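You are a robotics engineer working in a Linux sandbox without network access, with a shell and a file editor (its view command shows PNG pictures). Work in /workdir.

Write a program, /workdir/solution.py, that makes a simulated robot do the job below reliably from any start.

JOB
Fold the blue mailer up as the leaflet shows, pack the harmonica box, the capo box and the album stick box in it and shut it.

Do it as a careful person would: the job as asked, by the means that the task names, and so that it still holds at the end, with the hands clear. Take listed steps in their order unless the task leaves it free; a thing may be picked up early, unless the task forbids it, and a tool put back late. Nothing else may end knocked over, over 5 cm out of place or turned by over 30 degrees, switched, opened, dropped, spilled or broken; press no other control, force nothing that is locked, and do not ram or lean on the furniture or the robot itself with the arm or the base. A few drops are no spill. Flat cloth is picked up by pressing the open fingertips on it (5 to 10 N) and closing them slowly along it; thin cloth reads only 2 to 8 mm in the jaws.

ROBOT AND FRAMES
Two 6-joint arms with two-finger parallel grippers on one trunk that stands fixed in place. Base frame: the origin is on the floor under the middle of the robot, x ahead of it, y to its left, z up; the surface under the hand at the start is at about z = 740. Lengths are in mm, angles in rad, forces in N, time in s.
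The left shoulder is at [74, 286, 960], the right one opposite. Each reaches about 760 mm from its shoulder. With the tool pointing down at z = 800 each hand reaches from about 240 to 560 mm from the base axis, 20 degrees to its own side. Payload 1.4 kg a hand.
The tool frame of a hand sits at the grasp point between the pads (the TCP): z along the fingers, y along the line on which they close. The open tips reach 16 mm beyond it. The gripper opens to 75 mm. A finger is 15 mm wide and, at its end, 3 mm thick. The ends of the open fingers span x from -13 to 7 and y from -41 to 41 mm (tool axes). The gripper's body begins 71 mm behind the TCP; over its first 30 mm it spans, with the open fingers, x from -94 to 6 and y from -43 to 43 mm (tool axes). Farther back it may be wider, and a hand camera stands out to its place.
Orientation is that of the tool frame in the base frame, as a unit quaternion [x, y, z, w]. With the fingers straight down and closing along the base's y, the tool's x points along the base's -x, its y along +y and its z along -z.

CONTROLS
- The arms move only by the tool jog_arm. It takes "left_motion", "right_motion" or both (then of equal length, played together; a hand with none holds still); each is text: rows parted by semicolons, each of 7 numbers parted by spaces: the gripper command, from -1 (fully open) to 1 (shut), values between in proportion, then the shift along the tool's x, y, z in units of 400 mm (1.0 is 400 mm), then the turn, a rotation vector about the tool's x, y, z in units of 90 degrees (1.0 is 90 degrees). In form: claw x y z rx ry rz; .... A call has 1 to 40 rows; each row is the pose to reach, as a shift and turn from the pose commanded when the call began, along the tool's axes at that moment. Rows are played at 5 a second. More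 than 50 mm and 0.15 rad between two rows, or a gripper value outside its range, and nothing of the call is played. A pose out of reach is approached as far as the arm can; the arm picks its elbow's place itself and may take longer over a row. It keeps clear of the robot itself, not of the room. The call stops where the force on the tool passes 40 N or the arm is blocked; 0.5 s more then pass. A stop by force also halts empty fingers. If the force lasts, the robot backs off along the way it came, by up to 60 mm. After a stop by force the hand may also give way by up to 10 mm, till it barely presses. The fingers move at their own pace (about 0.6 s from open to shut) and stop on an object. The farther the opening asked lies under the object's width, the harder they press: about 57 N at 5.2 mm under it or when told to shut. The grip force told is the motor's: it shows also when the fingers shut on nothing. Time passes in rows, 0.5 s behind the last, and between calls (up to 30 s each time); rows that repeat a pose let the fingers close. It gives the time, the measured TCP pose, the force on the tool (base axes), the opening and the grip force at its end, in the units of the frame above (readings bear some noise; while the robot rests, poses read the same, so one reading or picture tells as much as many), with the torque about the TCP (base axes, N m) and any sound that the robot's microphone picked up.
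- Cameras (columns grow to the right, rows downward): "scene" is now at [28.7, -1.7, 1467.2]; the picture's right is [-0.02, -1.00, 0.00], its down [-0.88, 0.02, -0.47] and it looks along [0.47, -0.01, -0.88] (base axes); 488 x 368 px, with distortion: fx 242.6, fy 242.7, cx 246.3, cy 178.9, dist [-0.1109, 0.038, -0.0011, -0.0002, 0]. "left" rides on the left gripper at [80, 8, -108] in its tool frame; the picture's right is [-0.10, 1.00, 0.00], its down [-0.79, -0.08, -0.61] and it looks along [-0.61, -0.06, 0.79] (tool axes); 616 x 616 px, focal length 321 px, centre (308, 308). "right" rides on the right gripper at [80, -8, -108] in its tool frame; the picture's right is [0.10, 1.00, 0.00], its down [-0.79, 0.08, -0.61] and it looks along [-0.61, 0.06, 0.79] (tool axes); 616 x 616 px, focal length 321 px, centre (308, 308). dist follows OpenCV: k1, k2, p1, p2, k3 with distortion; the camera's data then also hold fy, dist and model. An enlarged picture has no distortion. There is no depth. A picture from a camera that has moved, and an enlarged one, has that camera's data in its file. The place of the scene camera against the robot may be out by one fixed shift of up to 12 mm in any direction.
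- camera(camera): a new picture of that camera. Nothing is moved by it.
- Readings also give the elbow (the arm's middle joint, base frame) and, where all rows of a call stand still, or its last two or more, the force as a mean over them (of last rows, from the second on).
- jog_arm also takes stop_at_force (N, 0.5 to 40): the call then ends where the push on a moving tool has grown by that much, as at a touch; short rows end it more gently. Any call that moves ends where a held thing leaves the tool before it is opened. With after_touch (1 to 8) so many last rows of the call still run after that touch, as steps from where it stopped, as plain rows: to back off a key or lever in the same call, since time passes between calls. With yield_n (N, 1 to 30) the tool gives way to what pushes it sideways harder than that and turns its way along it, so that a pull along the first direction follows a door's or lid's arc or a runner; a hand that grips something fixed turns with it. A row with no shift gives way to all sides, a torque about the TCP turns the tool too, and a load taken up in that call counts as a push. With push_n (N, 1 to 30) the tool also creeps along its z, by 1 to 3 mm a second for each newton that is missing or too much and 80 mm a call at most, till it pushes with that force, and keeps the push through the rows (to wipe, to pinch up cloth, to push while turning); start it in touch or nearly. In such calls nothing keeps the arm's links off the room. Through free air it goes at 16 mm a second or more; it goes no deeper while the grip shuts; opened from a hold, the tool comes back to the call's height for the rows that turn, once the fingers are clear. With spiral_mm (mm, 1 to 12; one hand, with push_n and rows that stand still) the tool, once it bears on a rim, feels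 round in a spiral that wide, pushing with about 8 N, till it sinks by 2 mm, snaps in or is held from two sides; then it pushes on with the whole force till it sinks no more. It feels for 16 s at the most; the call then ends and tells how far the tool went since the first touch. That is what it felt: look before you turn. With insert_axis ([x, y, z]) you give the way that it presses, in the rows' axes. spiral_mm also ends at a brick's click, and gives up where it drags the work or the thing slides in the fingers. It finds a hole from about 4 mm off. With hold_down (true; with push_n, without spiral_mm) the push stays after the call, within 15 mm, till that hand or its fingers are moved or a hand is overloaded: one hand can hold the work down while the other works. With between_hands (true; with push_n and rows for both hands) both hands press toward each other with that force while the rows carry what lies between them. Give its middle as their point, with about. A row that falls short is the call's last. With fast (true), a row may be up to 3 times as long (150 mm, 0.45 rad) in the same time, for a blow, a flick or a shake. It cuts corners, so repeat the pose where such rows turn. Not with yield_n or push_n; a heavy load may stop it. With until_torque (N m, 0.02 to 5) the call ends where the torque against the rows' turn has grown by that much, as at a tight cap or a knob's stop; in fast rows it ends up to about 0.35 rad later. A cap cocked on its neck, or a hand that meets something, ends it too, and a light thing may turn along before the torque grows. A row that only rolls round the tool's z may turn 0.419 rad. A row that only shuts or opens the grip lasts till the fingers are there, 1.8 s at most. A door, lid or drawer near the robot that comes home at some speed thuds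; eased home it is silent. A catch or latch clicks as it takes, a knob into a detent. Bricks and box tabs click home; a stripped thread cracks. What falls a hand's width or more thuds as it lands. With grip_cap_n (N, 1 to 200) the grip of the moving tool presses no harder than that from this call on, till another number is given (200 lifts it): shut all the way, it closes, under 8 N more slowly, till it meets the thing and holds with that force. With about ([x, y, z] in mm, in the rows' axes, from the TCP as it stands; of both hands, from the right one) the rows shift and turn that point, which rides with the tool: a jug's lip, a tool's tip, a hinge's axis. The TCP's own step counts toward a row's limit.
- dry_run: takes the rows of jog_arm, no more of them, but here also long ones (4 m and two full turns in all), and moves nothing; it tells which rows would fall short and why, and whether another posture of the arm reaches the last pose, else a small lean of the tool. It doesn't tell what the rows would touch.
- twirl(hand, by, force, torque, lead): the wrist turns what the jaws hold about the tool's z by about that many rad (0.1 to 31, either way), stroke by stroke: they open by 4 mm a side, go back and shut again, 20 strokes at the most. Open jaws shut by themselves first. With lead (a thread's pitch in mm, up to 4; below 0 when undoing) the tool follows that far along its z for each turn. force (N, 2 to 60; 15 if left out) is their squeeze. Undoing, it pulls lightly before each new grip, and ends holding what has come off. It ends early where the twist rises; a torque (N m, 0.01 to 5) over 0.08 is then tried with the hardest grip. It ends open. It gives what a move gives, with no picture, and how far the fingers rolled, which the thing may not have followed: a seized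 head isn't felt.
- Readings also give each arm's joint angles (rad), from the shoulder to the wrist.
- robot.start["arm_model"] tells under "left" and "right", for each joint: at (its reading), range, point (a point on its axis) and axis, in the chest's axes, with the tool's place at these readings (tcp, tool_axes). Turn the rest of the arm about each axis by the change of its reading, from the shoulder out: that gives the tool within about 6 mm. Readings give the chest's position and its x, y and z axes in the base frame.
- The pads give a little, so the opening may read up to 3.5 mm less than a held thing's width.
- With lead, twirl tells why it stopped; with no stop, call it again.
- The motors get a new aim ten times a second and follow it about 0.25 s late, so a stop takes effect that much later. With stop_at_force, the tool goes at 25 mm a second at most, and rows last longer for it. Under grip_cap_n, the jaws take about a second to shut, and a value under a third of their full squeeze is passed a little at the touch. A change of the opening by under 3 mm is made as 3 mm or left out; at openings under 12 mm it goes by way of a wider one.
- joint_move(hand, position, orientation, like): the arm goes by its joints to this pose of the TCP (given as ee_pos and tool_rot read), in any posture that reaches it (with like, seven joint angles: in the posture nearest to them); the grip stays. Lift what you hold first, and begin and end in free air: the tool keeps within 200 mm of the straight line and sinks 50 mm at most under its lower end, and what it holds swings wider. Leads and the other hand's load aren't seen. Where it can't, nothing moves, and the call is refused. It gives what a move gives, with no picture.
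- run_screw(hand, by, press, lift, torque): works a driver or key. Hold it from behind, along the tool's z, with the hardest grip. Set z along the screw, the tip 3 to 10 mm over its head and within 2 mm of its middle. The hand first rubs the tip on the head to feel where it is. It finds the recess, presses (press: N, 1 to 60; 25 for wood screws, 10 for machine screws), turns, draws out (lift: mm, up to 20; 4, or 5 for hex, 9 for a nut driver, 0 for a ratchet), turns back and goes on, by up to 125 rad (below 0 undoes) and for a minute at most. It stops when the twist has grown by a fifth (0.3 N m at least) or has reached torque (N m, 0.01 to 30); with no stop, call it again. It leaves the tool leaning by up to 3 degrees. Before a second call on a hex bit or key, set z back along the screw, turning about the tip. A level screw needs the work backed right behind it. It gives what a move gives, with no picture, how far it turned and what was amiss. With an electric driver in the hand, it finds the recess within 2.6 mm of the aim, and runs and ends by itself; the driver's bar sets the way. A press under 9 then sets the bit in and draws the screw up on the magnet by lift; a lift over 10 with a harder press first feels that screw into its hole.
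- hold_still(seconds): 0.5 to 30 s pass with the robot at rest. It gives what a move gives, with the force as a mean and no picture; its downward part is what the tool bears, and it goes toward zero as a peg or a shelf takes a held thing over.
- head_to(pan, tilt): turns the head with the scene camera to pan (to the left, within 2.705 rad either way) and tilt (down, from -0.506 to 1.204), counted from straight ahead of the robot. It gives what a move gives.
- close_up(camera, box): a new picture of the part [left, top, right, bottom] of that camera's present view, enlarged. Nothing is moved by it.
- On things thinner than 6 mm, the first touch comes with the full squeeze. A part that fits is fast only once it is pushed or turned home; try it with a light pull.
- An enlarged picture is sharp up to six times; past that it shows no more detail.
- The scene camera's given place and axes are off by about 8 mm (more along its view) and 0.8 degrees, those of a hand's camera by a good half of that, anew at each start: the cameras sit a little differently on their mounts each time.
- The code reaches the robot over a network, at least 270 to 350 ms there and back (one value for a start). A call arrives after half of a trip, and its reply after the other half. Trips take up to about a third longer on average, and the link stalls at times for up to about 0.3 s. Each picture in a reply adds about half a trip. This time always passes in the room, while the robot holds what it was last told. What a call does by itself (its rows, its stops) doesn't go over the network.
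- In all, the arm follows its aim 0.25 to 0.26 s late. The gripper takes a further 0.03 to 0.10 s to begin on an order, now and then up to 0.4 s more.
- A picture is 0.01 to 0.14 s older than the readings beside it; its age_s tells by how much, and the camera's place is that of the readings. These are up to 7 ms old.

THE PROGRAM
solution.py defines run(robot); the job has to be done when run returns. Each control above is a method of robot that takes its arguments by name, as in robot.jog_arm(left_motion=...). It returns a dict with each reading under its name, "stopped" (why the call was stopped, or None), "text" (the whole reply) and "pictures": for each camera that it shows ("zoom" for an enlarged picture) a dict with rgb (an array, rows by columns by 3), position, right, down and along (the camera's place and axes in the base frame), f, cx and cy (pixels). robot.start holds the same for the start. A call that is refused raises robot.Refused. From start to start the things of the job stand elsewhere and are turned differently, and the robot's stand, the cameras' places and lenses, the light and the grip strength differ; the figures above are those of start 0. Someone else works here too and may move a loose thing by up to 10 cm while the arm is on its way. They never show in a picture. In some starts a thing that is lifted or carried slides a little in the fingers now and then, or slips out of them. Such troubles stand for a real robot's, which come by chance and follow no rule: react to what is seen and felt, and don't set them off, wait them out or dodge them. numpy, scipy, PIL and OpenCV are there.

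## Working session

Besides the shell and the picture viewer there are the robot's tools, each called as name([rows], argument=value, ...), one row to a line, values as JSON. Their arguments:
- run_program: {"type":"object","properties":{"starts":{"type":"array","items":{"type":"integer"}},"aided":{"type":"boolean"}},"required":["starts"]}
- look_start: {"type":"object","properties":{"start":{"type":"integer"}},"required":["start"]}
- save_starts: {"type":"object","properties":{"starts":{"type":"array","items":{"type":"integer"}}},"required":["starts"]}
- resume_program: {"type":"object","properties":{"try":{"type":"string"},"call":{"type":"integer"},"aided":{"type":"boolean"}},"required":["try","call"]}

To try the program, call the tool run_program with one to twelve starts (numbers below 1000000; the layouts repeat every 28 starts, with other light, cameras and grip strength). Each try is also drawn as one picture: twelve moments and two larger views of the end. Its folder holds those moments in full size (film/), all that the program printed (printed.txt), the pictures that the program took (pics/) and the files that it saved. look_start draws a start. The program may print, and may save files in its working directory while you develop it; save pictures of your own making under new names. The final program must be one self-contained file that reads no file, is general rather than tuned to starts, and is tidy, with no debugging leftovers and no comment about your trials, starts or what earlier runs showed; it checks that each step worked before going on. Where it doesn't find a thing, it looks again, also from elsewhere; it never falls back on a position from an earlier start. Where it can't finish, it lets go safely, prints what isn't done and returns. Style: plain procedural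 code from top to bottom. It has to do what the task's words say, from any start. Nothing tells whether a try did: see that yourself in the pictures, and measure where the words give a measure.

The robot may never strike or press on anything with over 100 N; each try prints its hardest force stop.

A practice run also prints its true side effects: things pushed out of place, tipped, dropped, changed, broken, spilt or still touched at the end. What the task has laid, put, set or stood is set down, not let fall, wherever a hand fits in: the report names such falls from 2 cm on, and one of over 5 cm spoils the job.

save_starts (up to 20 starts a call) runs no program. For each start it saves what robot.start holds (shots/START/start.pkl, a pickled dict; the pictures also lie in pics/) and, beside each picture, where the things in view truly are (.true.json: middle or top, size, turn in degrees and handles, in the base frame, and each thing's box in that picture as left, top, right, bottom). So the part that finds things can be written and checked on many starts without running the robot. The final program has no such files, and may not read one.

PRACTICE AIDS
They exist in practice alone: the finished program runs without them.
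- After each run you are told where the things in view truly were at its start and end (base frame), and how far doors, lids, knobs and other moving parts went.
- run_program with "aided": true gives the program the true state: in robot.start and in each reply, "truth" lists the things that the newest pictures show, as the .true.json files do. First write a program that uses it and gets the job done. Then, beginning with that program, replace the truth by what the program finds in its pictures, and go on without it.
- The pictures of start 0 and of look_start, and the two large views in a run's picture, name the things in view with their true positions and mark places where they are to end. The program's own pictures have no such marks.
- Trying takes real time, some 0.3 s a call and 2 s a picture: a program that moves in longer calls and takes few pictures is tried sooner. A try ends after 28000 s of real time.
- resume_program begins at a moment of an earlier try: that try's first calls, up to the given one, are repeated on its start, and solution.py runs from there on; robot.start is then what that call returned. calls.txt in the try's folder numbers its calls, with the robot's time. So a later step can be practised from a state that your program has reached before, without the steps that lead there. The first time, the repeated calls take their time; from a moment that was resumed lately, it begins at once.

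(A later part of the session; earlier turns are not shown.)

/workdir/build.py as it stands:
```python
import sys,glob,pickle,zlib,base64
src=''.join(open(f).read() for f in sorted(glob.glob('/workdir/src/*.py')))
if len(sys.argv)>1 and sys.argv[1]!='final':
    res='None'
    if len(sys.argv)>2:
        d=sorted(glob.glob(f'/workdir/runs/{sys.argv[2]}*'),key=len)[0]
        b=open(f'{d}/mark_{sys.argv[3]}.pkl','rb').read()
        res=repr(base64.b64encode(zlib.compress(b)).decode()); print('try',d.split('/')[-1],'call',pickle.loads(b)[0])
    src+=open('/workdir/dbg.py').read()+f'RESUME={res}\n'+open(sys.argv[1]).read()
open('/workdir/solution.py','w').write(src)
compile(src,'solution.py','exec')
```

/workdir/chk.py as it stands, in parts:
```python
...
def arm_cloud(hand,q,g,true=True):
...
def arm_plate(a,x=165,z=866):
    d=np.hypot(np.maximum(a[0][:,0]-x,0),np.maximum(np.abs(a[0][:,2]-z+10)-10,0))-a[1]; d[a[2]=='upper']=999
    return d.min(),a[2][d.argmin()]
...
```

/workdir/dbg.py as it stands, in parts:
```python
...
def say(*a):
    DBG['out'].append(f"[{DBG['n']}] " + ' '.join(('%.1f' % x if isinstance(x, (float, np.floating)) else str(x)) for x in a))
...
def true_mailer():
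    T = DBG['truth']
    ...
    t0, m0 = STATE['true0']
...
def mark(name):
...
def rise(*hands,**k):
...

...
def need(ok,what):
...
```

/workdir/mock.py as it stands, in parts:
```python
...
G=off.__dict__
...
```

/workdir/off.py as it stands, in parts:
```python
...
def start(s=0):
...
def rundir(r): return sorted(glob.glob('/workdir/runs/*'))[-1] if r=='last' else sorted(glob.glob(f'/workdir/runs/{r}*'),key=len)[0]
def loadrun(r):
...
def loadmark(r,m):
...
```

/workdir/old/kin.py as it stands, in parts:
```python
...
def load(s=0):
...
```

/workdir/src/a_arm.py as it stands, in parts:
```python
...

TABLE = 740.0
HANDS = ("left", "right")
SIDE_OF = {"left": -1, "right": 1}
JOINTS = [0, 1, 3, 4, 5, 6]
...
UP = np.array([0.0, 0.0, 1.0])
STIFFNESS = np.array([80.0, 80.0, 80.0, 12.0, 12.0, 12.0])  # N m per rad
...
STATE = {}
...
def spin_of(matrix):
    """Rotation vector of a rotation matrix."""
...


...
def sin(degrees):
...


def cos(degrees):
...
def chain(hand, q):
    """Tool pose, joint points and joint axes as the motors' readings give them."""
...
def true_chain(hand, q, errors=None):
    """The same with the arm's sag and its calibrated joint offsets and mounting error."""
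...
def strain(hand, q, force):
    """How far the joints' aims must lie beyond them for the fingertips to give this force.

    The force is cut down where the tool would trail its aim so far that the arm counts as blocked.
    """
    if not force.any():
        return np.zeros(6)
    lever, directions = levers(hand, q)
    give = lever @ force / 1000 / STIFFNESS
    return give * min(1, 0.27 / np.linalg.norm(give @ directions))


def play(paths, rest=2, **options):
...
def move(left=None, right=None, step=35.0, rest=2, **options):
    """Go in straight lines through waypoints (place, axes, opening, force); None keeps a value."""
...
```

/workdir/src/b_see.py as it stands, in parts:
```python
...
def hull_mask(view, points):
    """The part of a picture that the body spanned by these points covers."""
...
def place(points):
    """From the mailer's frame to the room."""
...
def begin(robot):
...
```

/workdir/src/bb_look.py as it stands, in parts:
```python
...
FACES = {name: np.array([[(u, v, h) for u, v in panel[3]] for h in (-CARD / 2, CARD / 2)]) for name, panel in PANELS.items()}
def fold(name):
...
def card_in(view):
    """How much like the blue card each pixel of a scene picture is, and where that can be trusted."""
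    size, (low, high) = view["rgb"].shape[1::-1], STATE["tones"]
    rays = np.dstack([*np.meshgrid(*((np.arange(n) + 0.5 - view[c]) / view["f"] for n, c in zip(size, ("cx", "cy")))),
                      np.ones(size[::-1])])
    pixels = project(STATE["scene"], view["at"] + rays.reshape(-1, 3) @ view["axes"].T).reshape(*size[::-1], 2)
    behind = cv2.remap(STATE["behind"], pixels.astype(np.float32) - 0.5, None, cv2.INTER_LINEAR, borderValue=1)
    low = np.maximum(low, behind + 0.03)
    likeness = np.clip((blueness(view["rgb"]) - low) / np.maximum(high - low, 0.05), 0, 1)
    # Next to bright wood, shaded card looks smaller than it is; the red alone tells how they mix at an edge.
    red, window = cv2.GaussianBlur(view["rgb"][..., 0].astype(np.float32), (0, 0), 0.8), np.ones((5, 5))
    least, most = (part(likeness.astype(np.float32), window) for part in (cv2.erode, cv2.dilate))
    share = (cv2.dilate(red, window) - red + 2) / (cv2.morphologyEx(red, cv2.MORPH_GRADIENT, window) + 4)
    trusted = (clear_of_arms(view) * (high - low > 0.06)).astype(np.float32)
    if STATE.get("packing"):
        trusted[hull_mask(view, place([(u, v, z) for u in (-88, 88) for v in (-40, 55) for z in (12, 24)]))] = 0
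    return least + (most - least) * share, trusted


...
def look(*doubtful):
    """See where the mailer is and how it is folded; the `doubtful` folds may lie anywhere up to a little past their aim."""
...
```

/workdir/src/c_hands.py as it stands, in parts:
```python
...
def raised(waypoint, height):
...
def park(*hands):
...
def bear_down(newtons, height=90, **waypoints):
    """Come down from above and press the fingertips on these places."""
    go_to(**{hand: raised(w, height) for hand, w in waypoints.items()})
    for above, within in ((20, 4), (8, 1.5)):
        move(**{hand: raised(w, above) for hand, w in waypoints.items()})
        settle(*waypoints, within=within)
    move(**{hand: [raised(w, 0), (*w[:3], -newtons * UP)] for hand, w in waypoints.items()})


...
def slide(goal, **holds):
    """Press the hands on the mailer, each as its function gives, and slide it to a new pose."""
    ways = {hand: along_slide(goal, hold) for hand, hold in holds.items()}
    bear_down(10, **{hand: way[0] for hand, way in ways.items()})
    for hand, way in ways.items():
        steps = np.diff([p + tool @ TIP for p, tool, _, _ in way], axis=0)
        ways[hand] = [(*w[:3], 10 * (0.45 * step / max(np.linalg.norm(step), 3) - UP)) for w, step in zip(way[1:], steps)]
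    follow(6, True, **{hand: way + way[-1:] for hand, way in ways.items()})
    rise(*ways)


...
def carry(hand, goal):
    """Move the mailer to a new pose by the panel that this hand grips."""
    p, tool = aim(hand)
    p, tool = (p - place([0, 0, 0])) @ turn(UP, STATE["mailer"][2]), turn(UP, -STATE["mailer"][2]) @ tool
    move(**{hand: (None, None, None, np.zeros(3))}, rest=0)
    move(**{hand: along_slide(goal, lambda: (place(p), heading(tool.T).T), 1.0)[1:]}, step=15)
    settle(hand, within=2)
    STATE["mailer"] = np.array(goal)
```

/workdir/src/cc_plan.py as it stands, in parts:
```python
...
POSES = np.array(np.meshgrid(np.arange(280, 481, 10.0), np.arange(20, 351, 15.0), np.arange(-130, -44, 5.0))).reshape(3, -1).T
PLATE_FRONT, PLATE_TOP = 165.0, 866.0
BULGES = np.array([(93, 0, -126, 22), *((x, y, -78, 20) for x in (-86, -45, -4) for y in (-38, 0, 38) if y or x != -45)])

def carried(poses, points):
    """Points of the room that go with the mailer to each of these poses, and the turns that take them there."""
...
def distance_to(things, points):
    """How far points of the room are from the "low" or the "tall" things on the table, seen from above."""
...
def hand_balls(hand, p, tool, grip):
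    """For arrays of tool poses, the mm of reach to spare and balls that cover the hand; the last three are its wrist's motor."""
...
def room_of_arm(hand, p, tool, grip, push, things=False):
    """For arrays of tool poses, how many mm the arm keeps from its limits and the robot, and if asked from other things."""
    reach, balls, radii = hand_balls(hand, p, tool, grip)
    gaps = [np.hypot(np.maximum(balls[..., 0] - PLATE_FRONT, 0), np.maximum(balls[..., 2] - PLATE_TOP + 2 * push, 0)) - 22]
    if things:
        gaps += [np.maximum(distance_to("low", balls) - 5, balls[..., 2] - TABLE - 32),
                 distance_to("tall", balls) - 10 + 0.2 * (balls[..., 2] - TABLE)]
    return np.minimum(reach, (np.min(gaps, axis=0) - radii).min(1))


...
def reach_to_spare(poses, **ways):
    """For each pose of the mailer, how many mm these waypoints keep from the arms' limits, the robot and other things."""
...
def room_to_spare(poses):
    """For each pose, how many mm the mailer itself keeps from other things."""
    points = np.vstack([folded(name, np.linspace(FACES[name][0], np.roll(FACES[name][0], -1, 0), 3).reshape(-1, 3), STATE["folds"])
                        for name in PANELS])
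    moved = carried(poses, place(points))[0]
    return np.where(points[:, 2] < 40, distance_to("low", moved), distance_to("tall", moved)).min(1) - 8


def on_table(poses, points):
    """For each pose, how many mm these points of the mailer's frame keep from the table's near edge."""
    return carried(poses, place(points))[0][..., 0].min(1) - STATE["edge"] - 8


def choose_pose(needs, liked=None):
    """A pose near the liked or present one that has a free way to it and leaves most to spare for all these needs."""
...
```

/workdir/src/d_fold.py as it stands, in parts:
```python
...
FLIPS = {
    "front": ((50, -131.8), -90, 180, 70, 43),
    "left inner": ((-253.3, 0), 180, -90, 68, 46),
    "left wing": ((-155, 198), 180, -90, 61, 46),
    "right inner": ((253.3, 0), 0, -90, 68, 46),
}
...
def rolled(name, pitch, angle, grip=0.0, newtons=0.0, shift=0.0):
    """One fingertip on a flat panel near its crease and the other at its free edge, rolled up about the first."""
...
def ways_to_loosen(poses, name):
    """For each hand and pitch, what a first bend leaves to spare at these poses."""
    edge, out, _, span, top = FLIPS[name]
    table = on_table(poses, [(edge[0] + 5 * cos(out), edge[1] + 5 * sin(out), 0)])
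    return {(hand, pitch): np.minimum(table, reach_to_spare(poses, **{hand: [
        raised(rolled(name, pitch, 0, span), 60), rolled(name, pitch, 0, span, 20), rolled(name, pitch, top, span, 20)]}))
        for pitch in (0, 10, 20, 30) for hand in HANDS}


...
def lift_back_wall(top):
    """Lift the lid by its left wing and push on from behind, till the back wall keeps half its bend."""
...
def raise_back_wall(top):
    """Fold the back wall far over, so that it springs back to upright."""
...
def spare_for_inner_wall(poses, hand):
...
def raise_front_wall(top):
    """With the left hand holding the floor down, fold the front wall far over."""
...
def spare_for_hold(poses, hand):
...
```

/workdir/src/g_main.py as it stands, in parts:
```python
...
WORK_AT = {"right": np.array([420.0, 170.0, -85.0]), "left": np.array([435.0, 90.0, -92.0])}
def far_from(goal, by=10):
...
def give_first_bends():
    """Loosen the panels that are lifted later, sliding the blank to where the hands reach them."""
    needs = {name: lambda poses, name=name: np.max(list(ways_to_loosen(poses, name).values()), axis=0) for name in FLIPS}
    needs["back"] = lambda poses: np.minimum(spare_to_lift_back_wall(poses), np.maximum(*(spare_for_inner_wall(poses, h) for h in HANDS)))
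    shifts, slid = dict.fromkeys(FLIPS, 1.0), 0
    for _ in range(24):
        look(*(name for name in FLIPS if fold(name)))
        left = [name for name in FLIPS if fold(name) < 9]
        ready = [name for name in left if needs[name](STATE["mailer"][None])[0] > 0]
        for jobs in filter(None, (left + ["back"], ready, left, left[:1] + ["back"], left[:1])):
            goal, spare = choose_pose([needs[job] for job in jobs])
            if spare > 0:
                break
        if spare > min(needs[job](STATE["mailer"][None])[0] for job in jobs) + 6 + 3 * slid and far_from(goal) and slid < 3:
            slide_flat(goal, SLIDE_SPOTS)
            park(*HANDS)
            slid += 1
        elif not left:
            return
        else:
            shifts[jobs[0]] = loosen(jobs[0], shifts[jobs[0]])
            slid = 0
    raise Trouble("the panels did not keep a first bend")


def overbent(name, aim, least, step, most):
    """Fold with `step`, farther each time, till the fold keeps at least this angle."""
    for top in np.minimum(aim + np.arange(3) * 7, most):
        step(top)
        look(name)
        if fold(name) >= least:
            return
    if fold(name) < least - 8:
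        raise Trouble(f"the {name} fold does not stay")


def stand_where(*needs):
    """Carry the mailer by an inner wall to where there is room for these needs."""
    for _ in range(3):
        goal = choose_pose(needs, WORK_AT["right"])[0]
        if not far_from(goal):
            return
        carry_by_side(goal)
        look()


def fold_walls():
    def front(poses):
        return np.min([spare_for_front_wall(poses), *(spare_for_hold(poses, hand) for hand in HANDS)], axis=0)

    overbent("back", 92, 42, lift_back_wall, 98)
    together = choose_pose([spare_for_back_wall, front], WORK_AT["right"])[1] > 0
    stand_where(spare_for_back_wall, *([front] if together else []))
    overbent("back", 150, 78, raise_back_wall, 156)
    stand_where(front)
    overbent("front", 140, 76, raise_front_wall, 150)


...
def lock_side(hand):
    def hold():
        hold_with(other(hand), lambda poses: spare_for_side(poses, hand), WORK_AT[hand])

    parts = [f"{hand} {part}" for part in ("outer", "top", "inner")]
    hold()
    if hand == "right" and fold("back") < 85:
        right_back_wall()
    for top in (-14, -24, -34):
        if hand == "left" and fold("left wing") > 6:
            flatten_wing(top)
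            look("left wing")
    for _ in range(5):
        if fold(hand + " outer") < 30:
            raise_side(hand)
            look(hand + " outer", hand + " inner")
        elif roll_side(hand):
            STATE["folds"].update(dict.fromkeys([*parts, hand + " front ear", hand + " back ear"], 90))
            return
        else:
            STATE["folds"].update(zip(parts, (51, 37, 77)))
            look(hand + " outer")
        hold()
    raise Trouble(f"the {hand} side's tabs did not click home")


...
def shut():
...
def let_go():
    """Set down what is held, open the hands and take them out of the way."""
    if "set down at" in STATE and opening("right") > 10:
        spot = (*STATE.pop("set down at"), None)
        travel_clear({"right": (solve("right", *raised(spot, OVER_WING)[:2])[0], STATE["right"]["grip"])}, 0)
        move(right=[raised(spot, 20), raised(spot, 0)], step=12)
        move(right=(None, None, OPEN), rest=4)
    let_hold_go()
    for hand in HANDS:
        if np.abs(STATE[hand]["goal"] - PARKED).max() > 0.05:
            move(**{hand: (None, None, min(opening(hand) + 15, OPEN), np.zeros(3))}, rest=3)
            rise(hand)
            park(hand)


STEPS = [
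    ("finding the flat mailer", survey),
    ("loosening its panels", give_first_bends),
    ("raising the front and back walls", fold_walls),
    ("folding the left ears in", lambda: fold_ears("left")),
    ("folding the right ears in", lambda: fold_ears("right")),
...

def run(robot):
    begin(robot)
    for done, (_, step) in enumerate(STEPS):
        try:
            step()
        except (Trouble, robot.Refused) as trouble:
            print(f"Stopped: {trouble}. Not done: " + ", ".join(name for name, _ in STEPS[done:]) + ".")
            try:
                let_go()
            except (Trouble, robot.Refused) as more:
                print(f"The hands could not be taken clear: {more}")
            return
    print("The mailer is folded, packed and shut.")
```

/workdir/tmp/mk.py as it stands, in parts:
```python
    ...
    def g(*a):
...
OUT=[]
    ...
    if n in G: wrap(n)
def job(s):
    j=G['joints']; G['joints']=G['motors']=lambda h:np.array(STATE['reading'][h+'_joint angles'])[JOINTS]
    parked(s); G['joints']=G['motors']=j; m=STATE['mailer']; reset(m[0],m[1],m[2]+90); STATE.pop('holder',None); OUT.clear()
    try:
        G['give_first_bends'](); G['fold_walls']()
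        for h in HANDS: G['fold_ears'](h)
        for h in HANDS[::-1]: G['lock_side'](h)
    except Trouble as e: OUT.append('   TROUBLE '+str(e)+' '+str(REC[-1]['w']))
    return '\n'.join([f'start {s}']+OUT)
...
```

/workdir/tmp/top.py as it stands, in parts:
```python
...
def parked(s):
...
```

```bash
cd /workdir && cat > tmp/pl2.py <<'EOF'
import sys,re; sys.path.insert(0,'/workdir')
from chk import *
for d,rng in (('065_start4',range(69,183)),('065_start3',range(168,182))):
    L,_=loadrun(d); loadmark(d,'cal'); txt=open(rundir(d)+'/out.txt').read()
    bad={int(m[1]):m[2] for m in re.finditer(r'\[(\d+)\]   >> \w+ hand out of reach.*short by ([\d.]+)',txt)}
    for n,name,A,tr,m,*_ in L:
        q,sent,goal,op=A['left']
        if n in rng and name=='jog_arm' and np.abs(sent-goal).max()>0.08:
            STATE['mailer']=m; c=arm_cloud('left',sent,op,False); a=arm_plate(c); k=np.argmin(np.hypot(np.maximum(c[0][:,0]-165,0),np.maximum(np.abs(c[0][:,2]-856)-10,0))-c[1]+999*(c[2]=='upper'))
            p,R=true_chain('left',goal)[:2]; ps,Rs=true_chain('left',sent)[:2]
            print(n,bad.get(n,'-'),'%.0f %s'%a,c[0][k],'model %.0f'%room_of_arm('left',p[None],R[None],op,-20)[0],(ps-p).round(),(spin_of(Rs@R.T)*57).round(),(hand_balls('left',ps[None],Rs[None],op)[1][0][-3]-hand_balls('left',p[None],R[None],op)[1][0][-3]).round())
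        if n==110: break
EOF
python3 tmp/pl2.py
```

```text
76 10.0 23 body [172.3 100.8 823.9] model 2 [-27.  14. -28.] [1. 7. 1.] [ -5.  11. -29.]
78 5.0 23 body [170.7  99.2 824.2] model 3 [-29.  12. -28.] [1. 7. 1.] [ -8.  10. -29.]
91 7.0 23 body [173.2 102.1 824.1] model 4 [-27.  15. -28.] [1. 7. 1.] [ -6.  13. -29.]
93 9.0 21 body [174.1  97.4 827.2] model 4 [-27.  10. -25.] [1. 7. 1.] [ -6.   8. -27.]
103 11.0 24 body [171.9  99.6 823. ] model 4 [-29.  12. -29.] [1. 7. 0.] [ -8.  10. -30.]
105 - 25 body [176.3  95.9 824.1] model 4 [-24.   8. -28.] [0. 7. 1.] [ -4.   8. -28.]
106 - 25 body [176.3  95.9 824.1] model 4 [-24.   8. -28.] [0. 7. 1.] [ -4.   8. -28.]
107 - 73 fing [227.8  92.7 809.1] model 40 [  3.  -3. -33.] [-2.  0. -1.] [  2.   1. -32.]
108 - 21 body [182.3  94.5 834.9] model 9 [-21.   4. -20.] [-1.  5.  0.] [ -7.   7. -20.]
```

```bash
cd /workdir && cat > tmp/lag.py <<'EOF'
import sys,re; sys.path.insert(0,'/workdir')
exec(open('/workdir/off.py').read())
start(0); rows=[]
for d in sorted(glob.glob('/workdir/runs/06[1-9]_start*')):
    L,_=pickle.load(open(d+'/log.pkl','rb')); txt=open(d+'/out.txt').read()
    st={int(m[1]):m[2] for m in re.finditer(r'\[(\d+)\]   >> stopped in row \d+ \((\w+) hand\): the arm was blocked',txt)}
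    last={}
    for n,name,A,tr,m,F in L:
        if name!='jog_arm': continue
        for h,(q,sent,goal,op) in A.items():
            moved=h not in last or np.abs(last[h]-sent).max()>1e-6; last[h]=sent
            if not moved and st.get(n)!=h: continue
            p,R=chain(h,q)[:2]; p1,R1=chain(h,sent)[:2]; l=p1-p
            rows.append((st.get(n)==h,d[-1],n,h[0],np.linalg.norm(l),np.hypot(*l[:2]),-l[2],np.linalg.norm(spin_of(R.T@R1)),np.linalg.norm(F[h]),(sent-q)*100,np.degrees(np.arccos(-R[2,2]))))
f=lambda r:'%s %s %d%s |%.0f| h%.0f v%.0f rot%.2f F%.0f '%(('B' if r[0] else ' '),*r[1:9])+str(r[9].round().astype(int))+' lean%.0f'%r[10]
for r in rows:
    if r[0]: print(f(r))
ok=[r for r in rows if not r[0] and r[8]<17]
for r in sorted(ok,key=lambda r:-r[4])[:12]: print(f(r))
EOF
python3 tmp/lag.py
```

```text
B 1 416r |151| h85 v125 rot0.30 F30 [-4 19  9  3 -1  0] lean45
B 3 190r |114| h67 v92 rot0.28 F13 [ 1 10  4 15  4 -3] lean46
B 3 217r |102| h59 v83 rot0.27 F13 [-1  9  2 14  4 -1] lean46
B 3 246r |105| h64 v84 rot0.28 F13 [ 1  9  3 15  2 -2] lean46
B 6 160r |111| h70 v86 rot0.32 F11 [-1  9  3 19  4 -3] lean49
B 6 191l |33| h23 v24 rot0.21 F2 [  1  11 -26   2  15  -2] lean62
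B 6 192r |94| h62 v71 rot0.28 F7 [ 0  6  3 18  2 -3] lean48
B 6 194l |60| h59 v-11 rot0.11 F2 [ 13 -13  20 -21   6  26] lean63
  8 452r |125| h78 v98 rot0.29 F8 [-3 17  6  5 -3  0] lean43
  8 134l |103| h66 v80 rot0.29 F17 [ 0 10  5 14  5 -3] lean51
  7 163r |99| h58 v80 rot0.27 F13 [ 0  9  3 14  8 -4] lean50
  2 119l |98| h70 v68 rot0.27 F16 [ 1 11  4 12  3 -2] lean32
  4 222l |95| h63 v72 rot0.27 F16 [-1 10  6 11 11 -5] lean47
  1 156r |95| h56 v77 rot0.26 F15 [ 1  9  3 14  6 -3] lean51
  4 289r |93| h64 v67 rot0.27 F13 [ 1  8  3 16  3 -2] lean46
  8 189r |91| h62 v67 rot0.28 F15 [ 1  8  3 17  2 -2] lean46
  4 263r |90| h62 v66 rot0.27 F13 [ 1  8  3 16  2 -3] lean46
  6 186r |90| h55 v72 rot0.25 F14 [ 0  8  2 15  1 -1] lean47
  2 153r |90| h62 v65 rot0.27 F14 [ 0  8  2 17  2 -3] lean45
  4 236r |89| h61 v65 rot0.27 F14 [ 0  7  3 17  2 -2] lean46
```

```bash
cd /workdir && cat > tmp/sub.py <<'EOF'
def sub(f,a,b,n=1):
    f='/workdir/'+(f if '.' in f else 'src/'+f+'.py'); s=open(f).read(); assert a in s,(f,a); open(f,'w').write(s.replace(a,b,n))
EOF
python3 - <<'EOF'
exec(open('/workdir/tmp/sub.py').read())
sub('a_arm',"""    give = lever @ force / 1000 / STIFFNESS
    return give * min(1, 0.27 / np.linalg.norm(give @ directions))
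""","""    give = lever @ force / 1000 / STIFFNESS
    trails = np.linalg.norm(give @ lever) - 2.2 * np.linalg.norm(force)
    return give * min(1, 0.27 / np.linalg.norm(give @ directions), 54 / max(trails, 1))
""")
sub('c_hands',"""    move(**{hand: [raised(w, 0), (*w[:3], -newtons * UP)] for hand, w in waypoints.items()})
""","""    for force in (newtons, 0.7 * newtons):
        if move(**{hand: [raised(w, 0), (*w[:3], -force * UP)] for hand, w in waypoints.items()}):
            return
""")
sub('c_hands',"""    rise(*ways)
""","""    STATE["mailer"] = np.array(goal)
    rise(*ways)
""")
sub('cc_plan',"""    gaps = [np.hypot(np.maximum(balls[..., 0] - PLATE_FRONT, 0), np.maximum(balls[..., 2] - PLATE_TOP + 2 * push, 0)) - 22]
    if things:
""","""    gaps = [np.hypot(np.maximum(balls[..., 0] - PLATE_FRONT + 0.6 * push, 0), np.maximum(balls[..., 2] - PLATE_TOP + 2 * push, 0)) - 22]
    if things:
        tips = balls[:, :2]
        reach = np.minimum(reach, np.maximum(tips[..., 0] - STATE["edge"] - 13, 10 * (tips[..., 2] - TABLE - 14)).min(1))
""")
sub('cc_plan','''    """For arrays of tool poses, how many mm the arm keeps from its limits and the robot, and if asked from other things."""''',
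'''    """For arrays of tool poses, how many mm the arm keeps from its limits and the robot.

    With `things` it also has to keep off other things, and low fingertips have to be over the table.
    """''')
sub('cc_plan',"""    return np.where(points[:, 2] < 40, distance_to("low", moved), distance_to("tall", moved)).min(1) - 8


def on_table(poses, points):
    \"\"\"For each pose, how many mm these points of the mailer's frame keep from the table's near edge.\"\"\"
    return carried(poses, place(points))[0][..., 0].min(1) - STATE["edge"] - 8
""","""    others = np.where(points[:, 2] < 40, distance_to("low", moved), distance_to("tall", moved)).min(1)
    return np.minimum(others, carried(poses, place(FACES["floor"][0]))[0][..., 0].min(1) - STATE["edge"]) - 10
""")
sub('cc_plan','how many mm the mailer itself keeps from other things.','how many mm the mailer keeps from other things and its floor from the table\'s edge.')
sub('cc_plan',"PLATE_FRONT, PLATE_TOP = 165.0, 866.0\n","")
sub('a_arm','TABLE = 740.0\n','TABLE = 740.0\nPLATE_FRONT, PLATE_TOP = 165.0, 866.0  # the robot\'s plate under its shoulders\n')
sub('d_fold',"""    edge, out, _, span, top = FLIPS[name]
    table = on_table(poses, [(edge[0] + 5 * cos(out), edge[1] + 5 * sin(out), 0)])
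    return {(hand, pitch): np.minimum(table, reach_to_spare(poses, **{hand: [
        raised(rolled(name, pitch, 0, span), 60), rolled(name, pitch, 0, span, 20), rolled(name, pitch, top, span, 20)]}))
""","""    span, top = FLIPS[name][3:]
    return {(hand, pitch): reach_to_spare(poses, **{hand: [
        raised(rolled(name, pitch, 0, span), 60), rolled(name, pitch, 0, span, 20), rolled(name, pitch, top, span, 20)]})
""")
sub('d_fold','"front": ((50, -131.8)','"front": ((75, -131.8)')
sub('bb_look',"""    if STATE.get("packing"):
""","""    trusted[hull_mask(view, [(x, y, PLATE_TOP) for x in (0, PLATE_FRONT + 6) for y in (-500, 500)])] = 0
    if STATE.get("packing"):
""")
sub('g_main',"""        if spare > min(needs[job](STATE["mailer"][None])[0] for job in jobs) + 6 + 3 * slid and far_from(goal) and slid < 3:
""","""        here = min(need(STATE["mailer"][None])[0] for need in (room_to_spare, *(needs[job] for job in jobs)))
        if here < 4 and spare > here + 4 + 3 * slid and far_from(goal, 7) and slid < 3:
""")
sub('g_main',"""    for top in np.minimum(aim + np.arange(3) * 7, most):
        step(top)
        look(name)
        if fold(name) >= least:
            return
""","""    for top in np.minimum(aim + np.arange(3) * 7, most):
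        if fold(name) >= least:
            return
        step(top)
        look(name)
""")
sub('g_main',"""    overbent("back", 92, 42, lift_back_wall, 98)
    together = choose_pose([spare_for_back_wall, front], WORK_AT["right"])[1] > 0
    stand_where(spare_for_back_wall, *([front] if together else []))
    overbent("back", 150, 78, raise_back_wall, 156)
    stand_where(front)
    overbent("front", 140, 76, raise_front_wall, 150)
""","""    def lift_back(top):
        if fold("back") < 15:
            give_first_bends()
        lift_back_wall(top)

    def raise_back(top):
        together = choose_pose([spare_for_back_wall, front], WORK_AT["right"])[1] > 0
        stand_where(spare_for_back_wall, *([front] if together else []))
        raise_back_wall(top)

    def raise_front(top):
        stand_where(front)
        raise_front_wall(top)

    overbent("back", 92, 42, lift_back, 98)
    if fold("front") < 50:
        overbent("back", 150, 78, raise_back, 156)
    overbent("front", 140, 76, raise_front, 150)
    stand_where(lambda poses: spare_for_hold(poses, "right"), liked=None)
""")
sub('g_main',"""def stand_where(*needs):
""","""def stand_where(*needs, liked=WORK_AT["right"]):
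""")
sub('g_main',"""choose_pose(needs, WORK_AT["right"])[0]
        if not""","""choose_pose(needs, liked)[0]
        if not""")
sub('g_main','''    ("loosening its panels", give_first_bends),
''','')
sub('e.py',"'bent',","")
sub('g_main',"""    parts = [f"{hand} {part}" for part in ("outer", "top", "inner")]
    hold()
""","""    parts = [f"{hand} {part}" for part in ("outer", "top", "inner")]
    hold()
""")
s=open('/workdir/src/g_main.py').read()
s=s[:s.index('def run(robot):')]+'''def attempt(robot, action):
    """Do something; gives what went wrong, or None."""
    try:
        return action()
    except (Trouble, robot.Refused) as trouble:
        return trouble


def run(robot):
    begin(robot)
    for done, (_, step) in enumerate(STEPS):
        for _ in range(3):
            trouble = attempt(robot, step)
            if trouble is None:
                break
            attempt(robot, let_go)
        else:
            print(f"Stopped: {trouble}. Not done: " + ", ".join(name for name, _ in STEPS[done:]) + ".")
            return
    print("The mailer is folded, packed and shut.")
'''
open('/workdir/src/g_main.py','w').write(s)
sub('g_main','''            rise(hand)
            park(hand)
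''','''            rise(hand)
            park(hand)
    if "tones" in STATE:
        look()
''')
sub('tmp/mk.py',"G['give_first_bends'](); G['fold_walls']()","G['fold_walls']()")
EOF
cat > e.py <<'EOF'
NAMES=['cal','walls','lears','rears','rside','lside','packed','wings','shut']
def experiment():
    for k,(name,(_,f)) in enumerate(zip(NAMES,STEPS)):
        if k<STATE.get('stage',0): continue
        for i in range(2):
            try: f(); break
            except (Trouble,STATE['robot'].Refused) as e:
                print('TROUBLE in',name,'t=%.0f'%STATE['reading']['clock'],str(e)[:90]); say('TROUBLE',e,traceback.extract_tb(e.__traceback__)[-4:][0].name); 
                if i==1: return
                attempt(STATE['robot'],let_go)
        true_mailer(); STATE['stage']=k+1; mark(name)
    print('done')
EOF
python3 build.py e.py; time python3 tmp/mk.py "range(28)" 2>&1 | cut -c1-200 | tr '\n' '~' | sed 's/~start/\nstart/g; s/~  */ | /g'
```

```text
real	0m0.452s
user	0m0.571s
sys	0m0.080s
```

```bash
cd /workdir && ls -d runs/052* | sed 's/.*start//' | tr '\n' ' '; cat tmp/top.py | head -20; S=$(ls -d runs/052* | sed 's/.*start//' | tr '\n' ','); time python3 tmp/mk.py "[$S]" 2>&1 | cut -c1-200 | tr '\n' '~' | sed 's/~start/\nstart/g; s/~  */ | /g'
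```

```text
1 10 12 13 14 19 23 25 26 3 5 7 import sys; sys.path.insert(0,'/workdir')
from off import *
import off
ims=[]
def parked(s):
    start(s); L,V=loadrun(f'052_start{s}'); v=V[0]; z=V[1]
    STATE['scene']=v; STATE['scene_size']=np.array([488,368.]); STATE['folds']={}
    find_blank(v); w=camera_on_blank(dict(z,at=v['at'],axes=v['axes']),(14,8,4,3,3))
    twist=np.degrees(spin_of(v['axes']@w['axes'].T)[2]); mid=place([0,0,0])
    v.update(at=mid+turn(UP,twist)@(w['at']-mid),axes=turn(UP,twist)@w['axes']); STATE['mailer'][2]+=twist
    map_table(v); return v,V
ST=(1,3,5,7,10,12,13,14,19,23,25,26)
if __name__=='__main__':
  for s in ST:
    v,V=parked(s); print(s,STATE['mailer'],STATE['edge'])
    im=(255*(from_above(v,v['rgb'],TABLE)/255.)**0.7).astype('uint8')
    im[int((STATE['edge']+100)/4)]=(0,255,0)
    for k,c in (('low',(255,0,255)),('tall',(255,255,0))): im[(STATE[k]>0)&(STATE[k]<6)]=c
    ims.append(im[40:270,40:400][::-1,::-1])
  cv2.imwrite('/workdir/tmp/m.png',np.vstack([np.hstack(ims[i:i+4]) for i in range(0,12,4)])[...,::-1])
start 1
start 10
start 12
start 13
start 14 | lift_back_wall  (340,95,10) plate 17 cam@lift_back_wall:1337 
start 19
start 23
start 25 | slide_flat  (320,290,30) plate 3 cam*@follow:330  | carry right (320,290,30) miss 9@carry:1140  | carry_by_side  (320,290,30) miss 15@carry_by_side:1391  | TROUBLE a place is out of the right hand's reach raise_back_wall:1365
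start 26 | carry left (460,215,25) plate 6 cam@carry:1140  | carry_by_side  (460,215,25) plate 0 cam@carry_by_side:1391  | take_hold right (360,320,10) miss 4@take_hold:1453 
start 3 | carry_by_side  (340,290,25) miss 4@carry_by_side:1391  | TROUBLE a place is out of the right hand's reach raise_back_wall:1365
start 5
start 7~
real	5m21.458s
user	10m4.196s
sys	0m21.525s
```

```bash
cd /workdir && cat > tmp/why.py <<'EOF'
import sys,time; sys.path.insert(0,'/workdir'); sys.path.insert(0,'/workdir/tmp')
from top import *
def parts(poses,need):
    out=[]; old=off.reach_to_spare
    def f(poses,**ways):
        r=[old(poses,**{h:[w]}) for h in ways for w in ways[h]]; out.extend(r); return np.min(r,axis=0)
    off.reach_to_spare=f; need(poses); off.reach_to_spare=old
    return np.array(out).T
for s in (3,25,26):
    parked(s); print(s,STATE['mailer'],STATE['edge'])
    STATE['folds']={'back':46,'front':14,'left wing':25,'left inner':16,'right inner':16}
    for need in (spare_for_back_wall,spare_for_front_wall):
        sp=np.minimum(room_to_spare(POSES),need(POSES)); k=np.argsort(-sp)[:3]
        print(' ',need.__name__,(sp>0).sum())
        for p,r,x in zip(POSES[k],room_to_spare(POSES[k]),parts(POSES[k],need)): print('   ',p+[0,0,90],'room %.0f'%r,x.round().astype(int))
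        STATE['folds']['back']=83
EOF
python3 tmp/why.py
```

```text
3 [288.  220.  -82.8] 176.0
  spare_for_back_wall 379
    [360. 215.  20.] room 38 [38 83 77 81 78 48 42]
    [350. 215.  20.] room 48 [38 84 77 80 78 39 42]
    [360. 200.  20.] room 38 [38 91 77 82 84 48 52]
  spare_for_front_wall 1519
    [480. 200.   5.] room 61 [ 58  85  96  59 110  74]
    [470. 215.  10.] room 65 [ 67  94  90  58 105  86]
    [470. 230.  10.] room 63 [ 60  88  79  58 105 100]
25 [300.  292.  -72.7] 184.0
  spare_for_back_wall 229
    [340. 215.  20.] room 34 [38 85 77 80 78 30 42]
    [340. 230.  20.] room 38 [38 77 77 79 68 30 32]
    [350. 260.  25.] room 29 [38 74 72 79 65 29 29]
  spare_for_front_wall 1282
    [460. 260.  10.] room 50 [44 75 62 48 94 85]
    [450. 260.  15.] room 47 [59 89 66 43 91 95]
    [450. 275.  15.] room 50 [51 82 54 43 91 82]
26 [424.  244.  -85.8] 252.0
  spare_for_back_wall 77
    [380. 245.  25.] room 21 [22 71 51 81 76 56 40]
    [380. 245.  20.] room 27 [33 48 46 79 57 66 21]
    [390. 245.  20.] room 29 [33 41 40 80 56 63 20]
  spare_for_front_wall 774
    [450. 275.  20.] room 55 [68 97 51 50 96 81]
    [460. 275.  15.] room 55 [53 83 49 53 89 78]
    [460. 275.  20.] room 55 [70 98 44 50 94 81]
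```

```bash
cd /workdir && python3 - <<'EOF'
s=open('tmp/mk.py').read()
s=s.replace("def job(s):","""_cp=G['choose_pose']
def cp(needs,liked=None):
    now=STATE['mailer'].copy(); g,sp=_cp(needs,liked)
    if len(sys.argv)>2 and (g!=now).any(): OUT.append(f"   [{sys._getframe(1).f_code.co_name} ({now[0]:.0f},{now[1]:.0f},{now[2]+90:.0f})r{G['room_to_spare'](now[None])[0]:.0f}->({g[0]:.0f},{g[1]:.0f},{g[2]+90:.0f}) {sp:.0f}]")
    return g,sp
G['choose_pose']=cp
def job(s):""")
open('tmp/mk.py','w').write(s)
EOF
python3 tmp/mk.py "[3,25]" v 2>&1 | cut -c1-130
```

```text
start 3
   [give_first_bends (288,220,7)r30->(330,245,10) -20]
   [give_first_bends (288,220,7)r30->(330,245,10) -20]
   [give_first_bends (288,220,7)r30->(330,245,5) -16]
   [give_first_bends (288,220,7)r30->(340,290,25) 6]
   [give_first_bends (340,290,25)r6->(320,275,10) -30]
   [give_first_bends (340,290,25)r6->(320,275,10) -30]
   [give_first_bends (340,290,25)r6->(320,275,10) -30]
   [give_first_bends (340,290,25)r6->(330,320,0) 9]
   [give_first_bends (330,320,0)r9->(330,245,10) -20]
   [give_first_bends (330,320,0)r9->(340,290,25) 6]
   [raise_back (340,290,25)r57->(400,170,25) 9]
   [stand_where (340,290,25)r57->(400,170,25) 9]
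   carry_by_side  (340,290,25) miss 4@carry_by_side:1391 
   [stand_where (400,170,25)r52->(430,170,5) 14]
   TROUBLE a place is out of the right hand's reach raise_back_wall:1365
start 25
   [give_first_bends (300,292,17)r10->(310,305,5) -36]
   [give_first_bends (300,292,17)r10->(320,290,30) 3]
   [give_first_bends (320,290,30)r6->(280,290,-15) -2]
   [give_first_bends (320,290,30)r6->(280,290,-15) -2]
   slide_flat  (320,290,30) plate 3 cam*@follow:330 
   [give_first_bends (280,290,-15)r2->(290,275,0) -44]
   [give_first_bends (280,290,-15)r2->(290,290,-15) 8]
   [give_first_bends (290,290,-15)r12->(290,275,0) -44]
   [give_first_bends (290,290,-15)r12->(310,290,30) -7]
   [give_first_bends (290,290,-15)r12->(310,290,30) -7]
   [give_first_bends (310,290,30)r13->(320,290,30) 3]
   [raise_back (320,290,30)r23->(390,185,30) 8]
   [stand_where (320,290,30)r23->(390,185,30) 8]
   carry right (320,290,30) miss 9@carry:1140 
   carry_by_side  (320,290,30) miss 15@carry_by_side:1391 
   [stand_where (390,185,30)r56->(430,170,10) 9]
   TROUBLE a place is out of the right hand's reach raise_back_wall:1365
```

```bash
cd /workdir && sed -n 1360,1367p solution.py; sed -i "s/OUT.append('   TROUBLE '+str(e)+' '+str(REC\[-1\]\['w'\]))/OUT.append('   TROUBLE '+str(e)+' '+str(REC[-1]['w'])+str(STATE['mailer'])+str([f.name+str(f.lineno) for f in __import__('traceback').extract_tb(e.__traceback__)][-5:]))/" tmp/mk.py; python3 tmp/mk.py "[3]" 2>&1 | cut -c1-260; grep -n "def \|G\[" mock.py | cut -c1-170
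```

```text
    """Fold the back wall far over, so that it springs back to upright."""
    go_to(left=beside_lid(fold("back") - 8))
    bear_down(20, 70, right=on_outer_wall())
    push_back_wall(top, 8)
    rise("right", height=60)
    park(*HANDS)


start 3
   carry_by_side  (340,290,25) miss 4@carry_by_side:1391 
   TROUBLE a place is out of the right hand's reach raise_back_wall:1365[400. 170. -65.]['g12', 'carry_by_side1386', 'slip_under_inner_wall1378', 'go_to1028', 'angles_for972']
5:def _where():
8:def _play(paths,rest=2,**o):
25:G['play']=_play; G['settle']=lambda *a,**k:None; G['joints']=lambda h:STATE[h]['goal']; G['opening']=lambda h:70
26:def reset(x,y,psi,folds={}):
29:def total():
31:def show(all=False):
35:G['joints']=lambda h:np.array(STATE['reading'][h+'_joint angles'])[JOINTS]
37:G['joints']=lambda h:STATE[h]['goal']
39:def jump(h,w,**folds):
42:def say(*a): pass
44:call=G['call']=lambda *a,**k:{}
46:G['lack']=lambda h:np.zeros(3)
```

```bash
cd /workdir && python3 - <<'EOF'
exec(open('/workdir/tmp/sub.py').read())
sub('g_main',"""    for _ in range(3):
        goal = choose_pose(needs, liked)[0]
""","""    def carriable(poses):
        spares = np.array([spare_for_inner_wall(poses, hand) for hand in HANDS])
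        return np.r_[np.inf, np.minimum(spares[:, 1:], spares[:, :1]).max(0) + 5]

    for _ in range(3):
        goal = choose_pose([carriable, *needs], liked)[0]
""")
EOF
python3 build.py e.py; python3 - <<'EOF'
import re
s=open('/workdir/tmp/top.py').read()
s=s.replace("L,V=loadrun(f'052_start{s}'); v=V[0]; z=V[1]","""
    if not glob.glob(f'/workdir/runs/052_start{s}'):
        loadmark(sorted(glob.glob(f'/workdir/runs/*_start{s}/mark_cal.pkl'))[-1].split('/')[-2],'cal'); return
    L,V=loadrun(f'052_start{s}'); v=V[0]; z=V[1]""").replace("start(s); \n","start(s)\n")
open('/workdir/tmp/top.py','w').write(s)
EOF
time python3 tmp/mk.py "[3,25,26,4]" v 2>&1 | grep -v "give_first\|raise_back (\|hold_with" | cut -c1-200
```

```text
start 3
   [stand_where (340,290,25)r57->(410,230,20) 8]
   [stand_where (410,230,20)r90->(430,170,10) 9]
start 25
   slide_flat  (320,290,30) plate 3 cam*@follow:330 
   [stand_where (320,290,30)r23->(390,170,25) -1]
   [stand_where (390,170,25)r27->(420,170,10) 4]
start 26
   [stand_where (460,215,25)r3->(410,230,15) 3]
   take_hold right (360,320,10) miss 4@take_hold:1453 
start 4
   [stand_where (340,215,20)r47->(420,170,10) 8]
real	2m6.934s
user	3m46.640s
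sys	0m19.966s
```

```bash
cd /workdir && cat > tmp/sum.py <<'EOF'
import sys,re,glob
for d in sorted(glob.glob(f'/workdir/runs/{sys.argv[1]}_start*'),key=lambda d:int(d.split('start')[-1])):
    if len(sys.argv)>2 and int(d.split('start')[-1]) not in eval(sys.argv[2]): continue
    try: L=open(d+'/out.txt').read().split('\n')
    except Exception: print(d,'no log'); continue
    o=[]
    AB={'slide_flat':'S','loosen':'f','lift_back_wall':'LB','raise_back_wall':'RB','carry_by_side':'CS','raise_front_wall':'RF','take_hold':'h','fold_ear':'e','right_back_wall':'rb','raise_side':'rs','roll_side':'ROLL','carry':'c','fold_wing':'W','fold_flap':'FL','shut_lid':'LID','pick_box':'pick','place_box':'put','flatten_wing':'fw','sight_box':'s','unpacked':'u','see_lid':'see'}
    for l in L:
        n=l[1:l.find(']')]
        if m:=re.search(r'== (\w+) ?([a-z ]*)',l): o.append(AB[m[1]]+(''.join(w[0] for w in m[2].split()[:-1] if w!='t') if m[1] in('loosen','fold_ear') else ''))
        elif 'STOP' in l: pass
        elif 'stopped in' in l and 'held thing left' not in l: o.append('!'+('blk' if 'blocked' in l else re.search(r'(\d+) N',l)[1]+'N' if ' N' in l else l[40:70])+'@'+n)
        elif 'out of reach' in l: o.append('!'+('meet' if 'meet' in l else 'reach')+'@'+n)
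        elif 'TROUBLE' in l: o.append('['+l[:90]+']')
        elif 'heard' in l and 'click' not in l: o.append('!'+l[12:50])
        elif (m:=re.search(r'look q=([\d.]+)',l)) and float(m[1])>2.5: o.append('q%s'%m[1])
        elif m:=re.search(r'MISS (\d+)',l): o.append('miss'+m[1])
        if m:=re.search(r'end see_lid ([\d.]+)',l): o.append(m[1])
        if 'end pick_box False' in l or 'end roll_side False' in l: o.append('FAIL')
    print(d.split('/')[-1][4:],' '.join(o))
EOF
python3 tmp/sum.py 065 1,2,8; for s in 1 2 8; do grep "placed\|held" runs/065_start$s/out.txt | grep -v stop | cut -c1-150; done; for s in 1 2 8; do grep -A1 "end fold_ear\|end fold_wing\|end fold_flap\|end raise_back" runs/065_start$s/out.txt | grep look | sed 's/.*\] *//' | grep -o "\(..e\|[lr]w\|flap\|back\)=[0-9]*[+-][0-9]*" | awk -F'[=+-]' '$2>50' | tr '\n' ' '; echo; done
```

```text
start1 S miss3 q19.2 S q8.1 f fl fl fr LB RB RF h c el el h er er c rb rs ROLL !blk@416 h c fw rs ROLL u s pick put u h c s pick put u s pick put u h c W h c W c FL FL LID see 91
start2 S q16.1 S f fl fl fr LB CS c RB RF h c el el h c er er c rb rs ROLL h c fw rs ROLL u s pick put u h c s pick put u s pick miss6 put u h c W h c W c FL LID see 91
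start8 S miss4 q12.2 S f fl fl fr LB LB CS c RB RF h c el el h c er er rb rs ROLL h c fw rs ROLL u s pick put u h c s pick put u s pick put u h c W h c W c FL LID see 91
[549] held [-0.8  9.3 15. ] -> [-1.  10.9 17.6] op 33.0 harm [  3   0 116] y0 t20 | capo [276 -36  16] y-11 t0 | albu [ 263 -107   16] y-11 t0
[561] placed harm [ 3 34 11] y0 t0 | capo [276 -36  16] y-11 t0 | albu [ 263 -107   16] y-11 t0
[606] held [-0.7  9.8 15. ] -> [ 1.1 10.1 17.6] op 43.5 harm [ 3 33 11] y-0 t0 | capo [-36 -14 117] y-0 t5 | albu [249  77  16] y8 t0
[618] placed harm [ 3 34 11] y-0 t0 | capo [-38 -15  11] y-0 t0 | albu [249  77  16] y8 t0
[640] held [-0.7  9.8 15. ] -> [ 1.5  9.2 16. ] op 38.5 harm [ 3 33 11] y-0 t0 | capo [-38 -15  11] y-0 t0 | albu [ 50 -16 114] y-1 t4
[651] placed harm [ 3 33 11] y-0 t0 | capo [-38 -15  11] y-1 t0 | albu [ 45 -14  11] y-1 t0
[570] held [-0.8  9.3 15. ] -> [-0.5  9.4 16.8] op 33.1 harm [  2  -1 118] y0 t20 | capo [330  -6  16] y10 t0 | albu [318  65  16] y10 t0
[581] placed harm [ 2 32 11] y0 t0 | capo [330  -6  16] y10 t0 | albu [318  65  16] y10 t0
[628] held [-0.7  9.8 15. ] -> [ 0.1 11.6 16.6] op 43.3 harm [ 3 33 11] y-0 t0 | capo [-45 -12 126] y-0 t5 | albu [159 257  16] y44 t0
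[640] placed harm [ 3 33 11] y-0 t0 | capo [-34 -16  11] y-0 t0 | albu [159 257  16] y44 t0
[663] held [-0.7  9.8 15. ] -> [ 1.2  9.4 16.4] op 38.2 harm [ 3 33 11] y-0 t0 | capo [-35 -16  11] y-0 t0 | albu [ 52 -13 118] y-0 t4
[670] placed harm [ 3 33 11] y-0 t0 | capo [-35 -16  11] y-0 t0 | albu [ 51 -17  11] y-0 t0
[565] held [-0.8  9.3 15. ] -> [-4.9 14.9 16.3] op 33.3 harm [  0   1 120] y1 t20 | capo [396  -3  16] y27 t0 | albu [364  61  16] y27 t0
[575] placed harm [ 5 31 11] y1 t0 | capo [396  -3  16] y27 t0 | albu [364  61  16] y27 t0
[622] held [-0.7  9.8 15. ] -> [ 4.  23.8 40.4] op 43.7 harm [ 3 33 11] y1 t0 | capo [-37 -14 116] y-1 t7 | albu [255 255  16] y50 t0
[630] placed harm [ 4 36 11] y0 t0 | capo [-34 -13  11] y-1 t0 | albu [255 255  16] y50 t0
[650] held [-0.7  9.8 15. ] -> [ 0.3 10.3 16.2] op 38.9 harm [ 3 34 11] y1 t0 | capo [-34 -15  11] y-0 t0 | albu [ 49 -12 118] y1 t4
[657] placed harm [ 3 35 11] y1 t0 | capo [-34 -15  11] y-0 t0 | albu [ 49 -15  11] y1 t0
back=146-64 back=71-2 lbe=84+1 back=71-3 lfe=89+1 lbe=84+1 back=70-2 lfe=89+1 lbe=84+1 rbe=85+0 back=70-2 lfe=89+1 lbe=84+1 rfe=89-0 rbe=85+1 lw=93+0 lw=93+0 rw=94-3 flap=54-2 lw=93+0 rw=94-1 flap=58-2 lw=93+0 rw=94-1 
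back=86-4 back=70-3 lbe=84+1 back=70-2 lfe=88+2 lbe=84+1 back=72-2 lfe=88+2 lbe=84+1 rbe=84-0 back=72-2 lfe=88+2 lbe=84+1 rfe=88-3 rbe=84+0 lw=94+0 lw=94+0 rw=93-3 flap=59-3 lw=94+1 rw=93-1 
back=86-3 back=71-3 lbe=84+2 back=71-3 lfe=90+3 lbe=84+2 back=71-1 lfe=89+3 lbe=84+5 rbe=84+2 back=71-2 lfe=89+3 lbe=84+4 rfe=90-3 rbe=84+2 lw=93-0 lw=92-0 rw=94-2 flap=59-3 lw=92+0 rw=93-1 
```

```bash
cd /workdir && python3 build.py e.py
```

```text
(no output)
```

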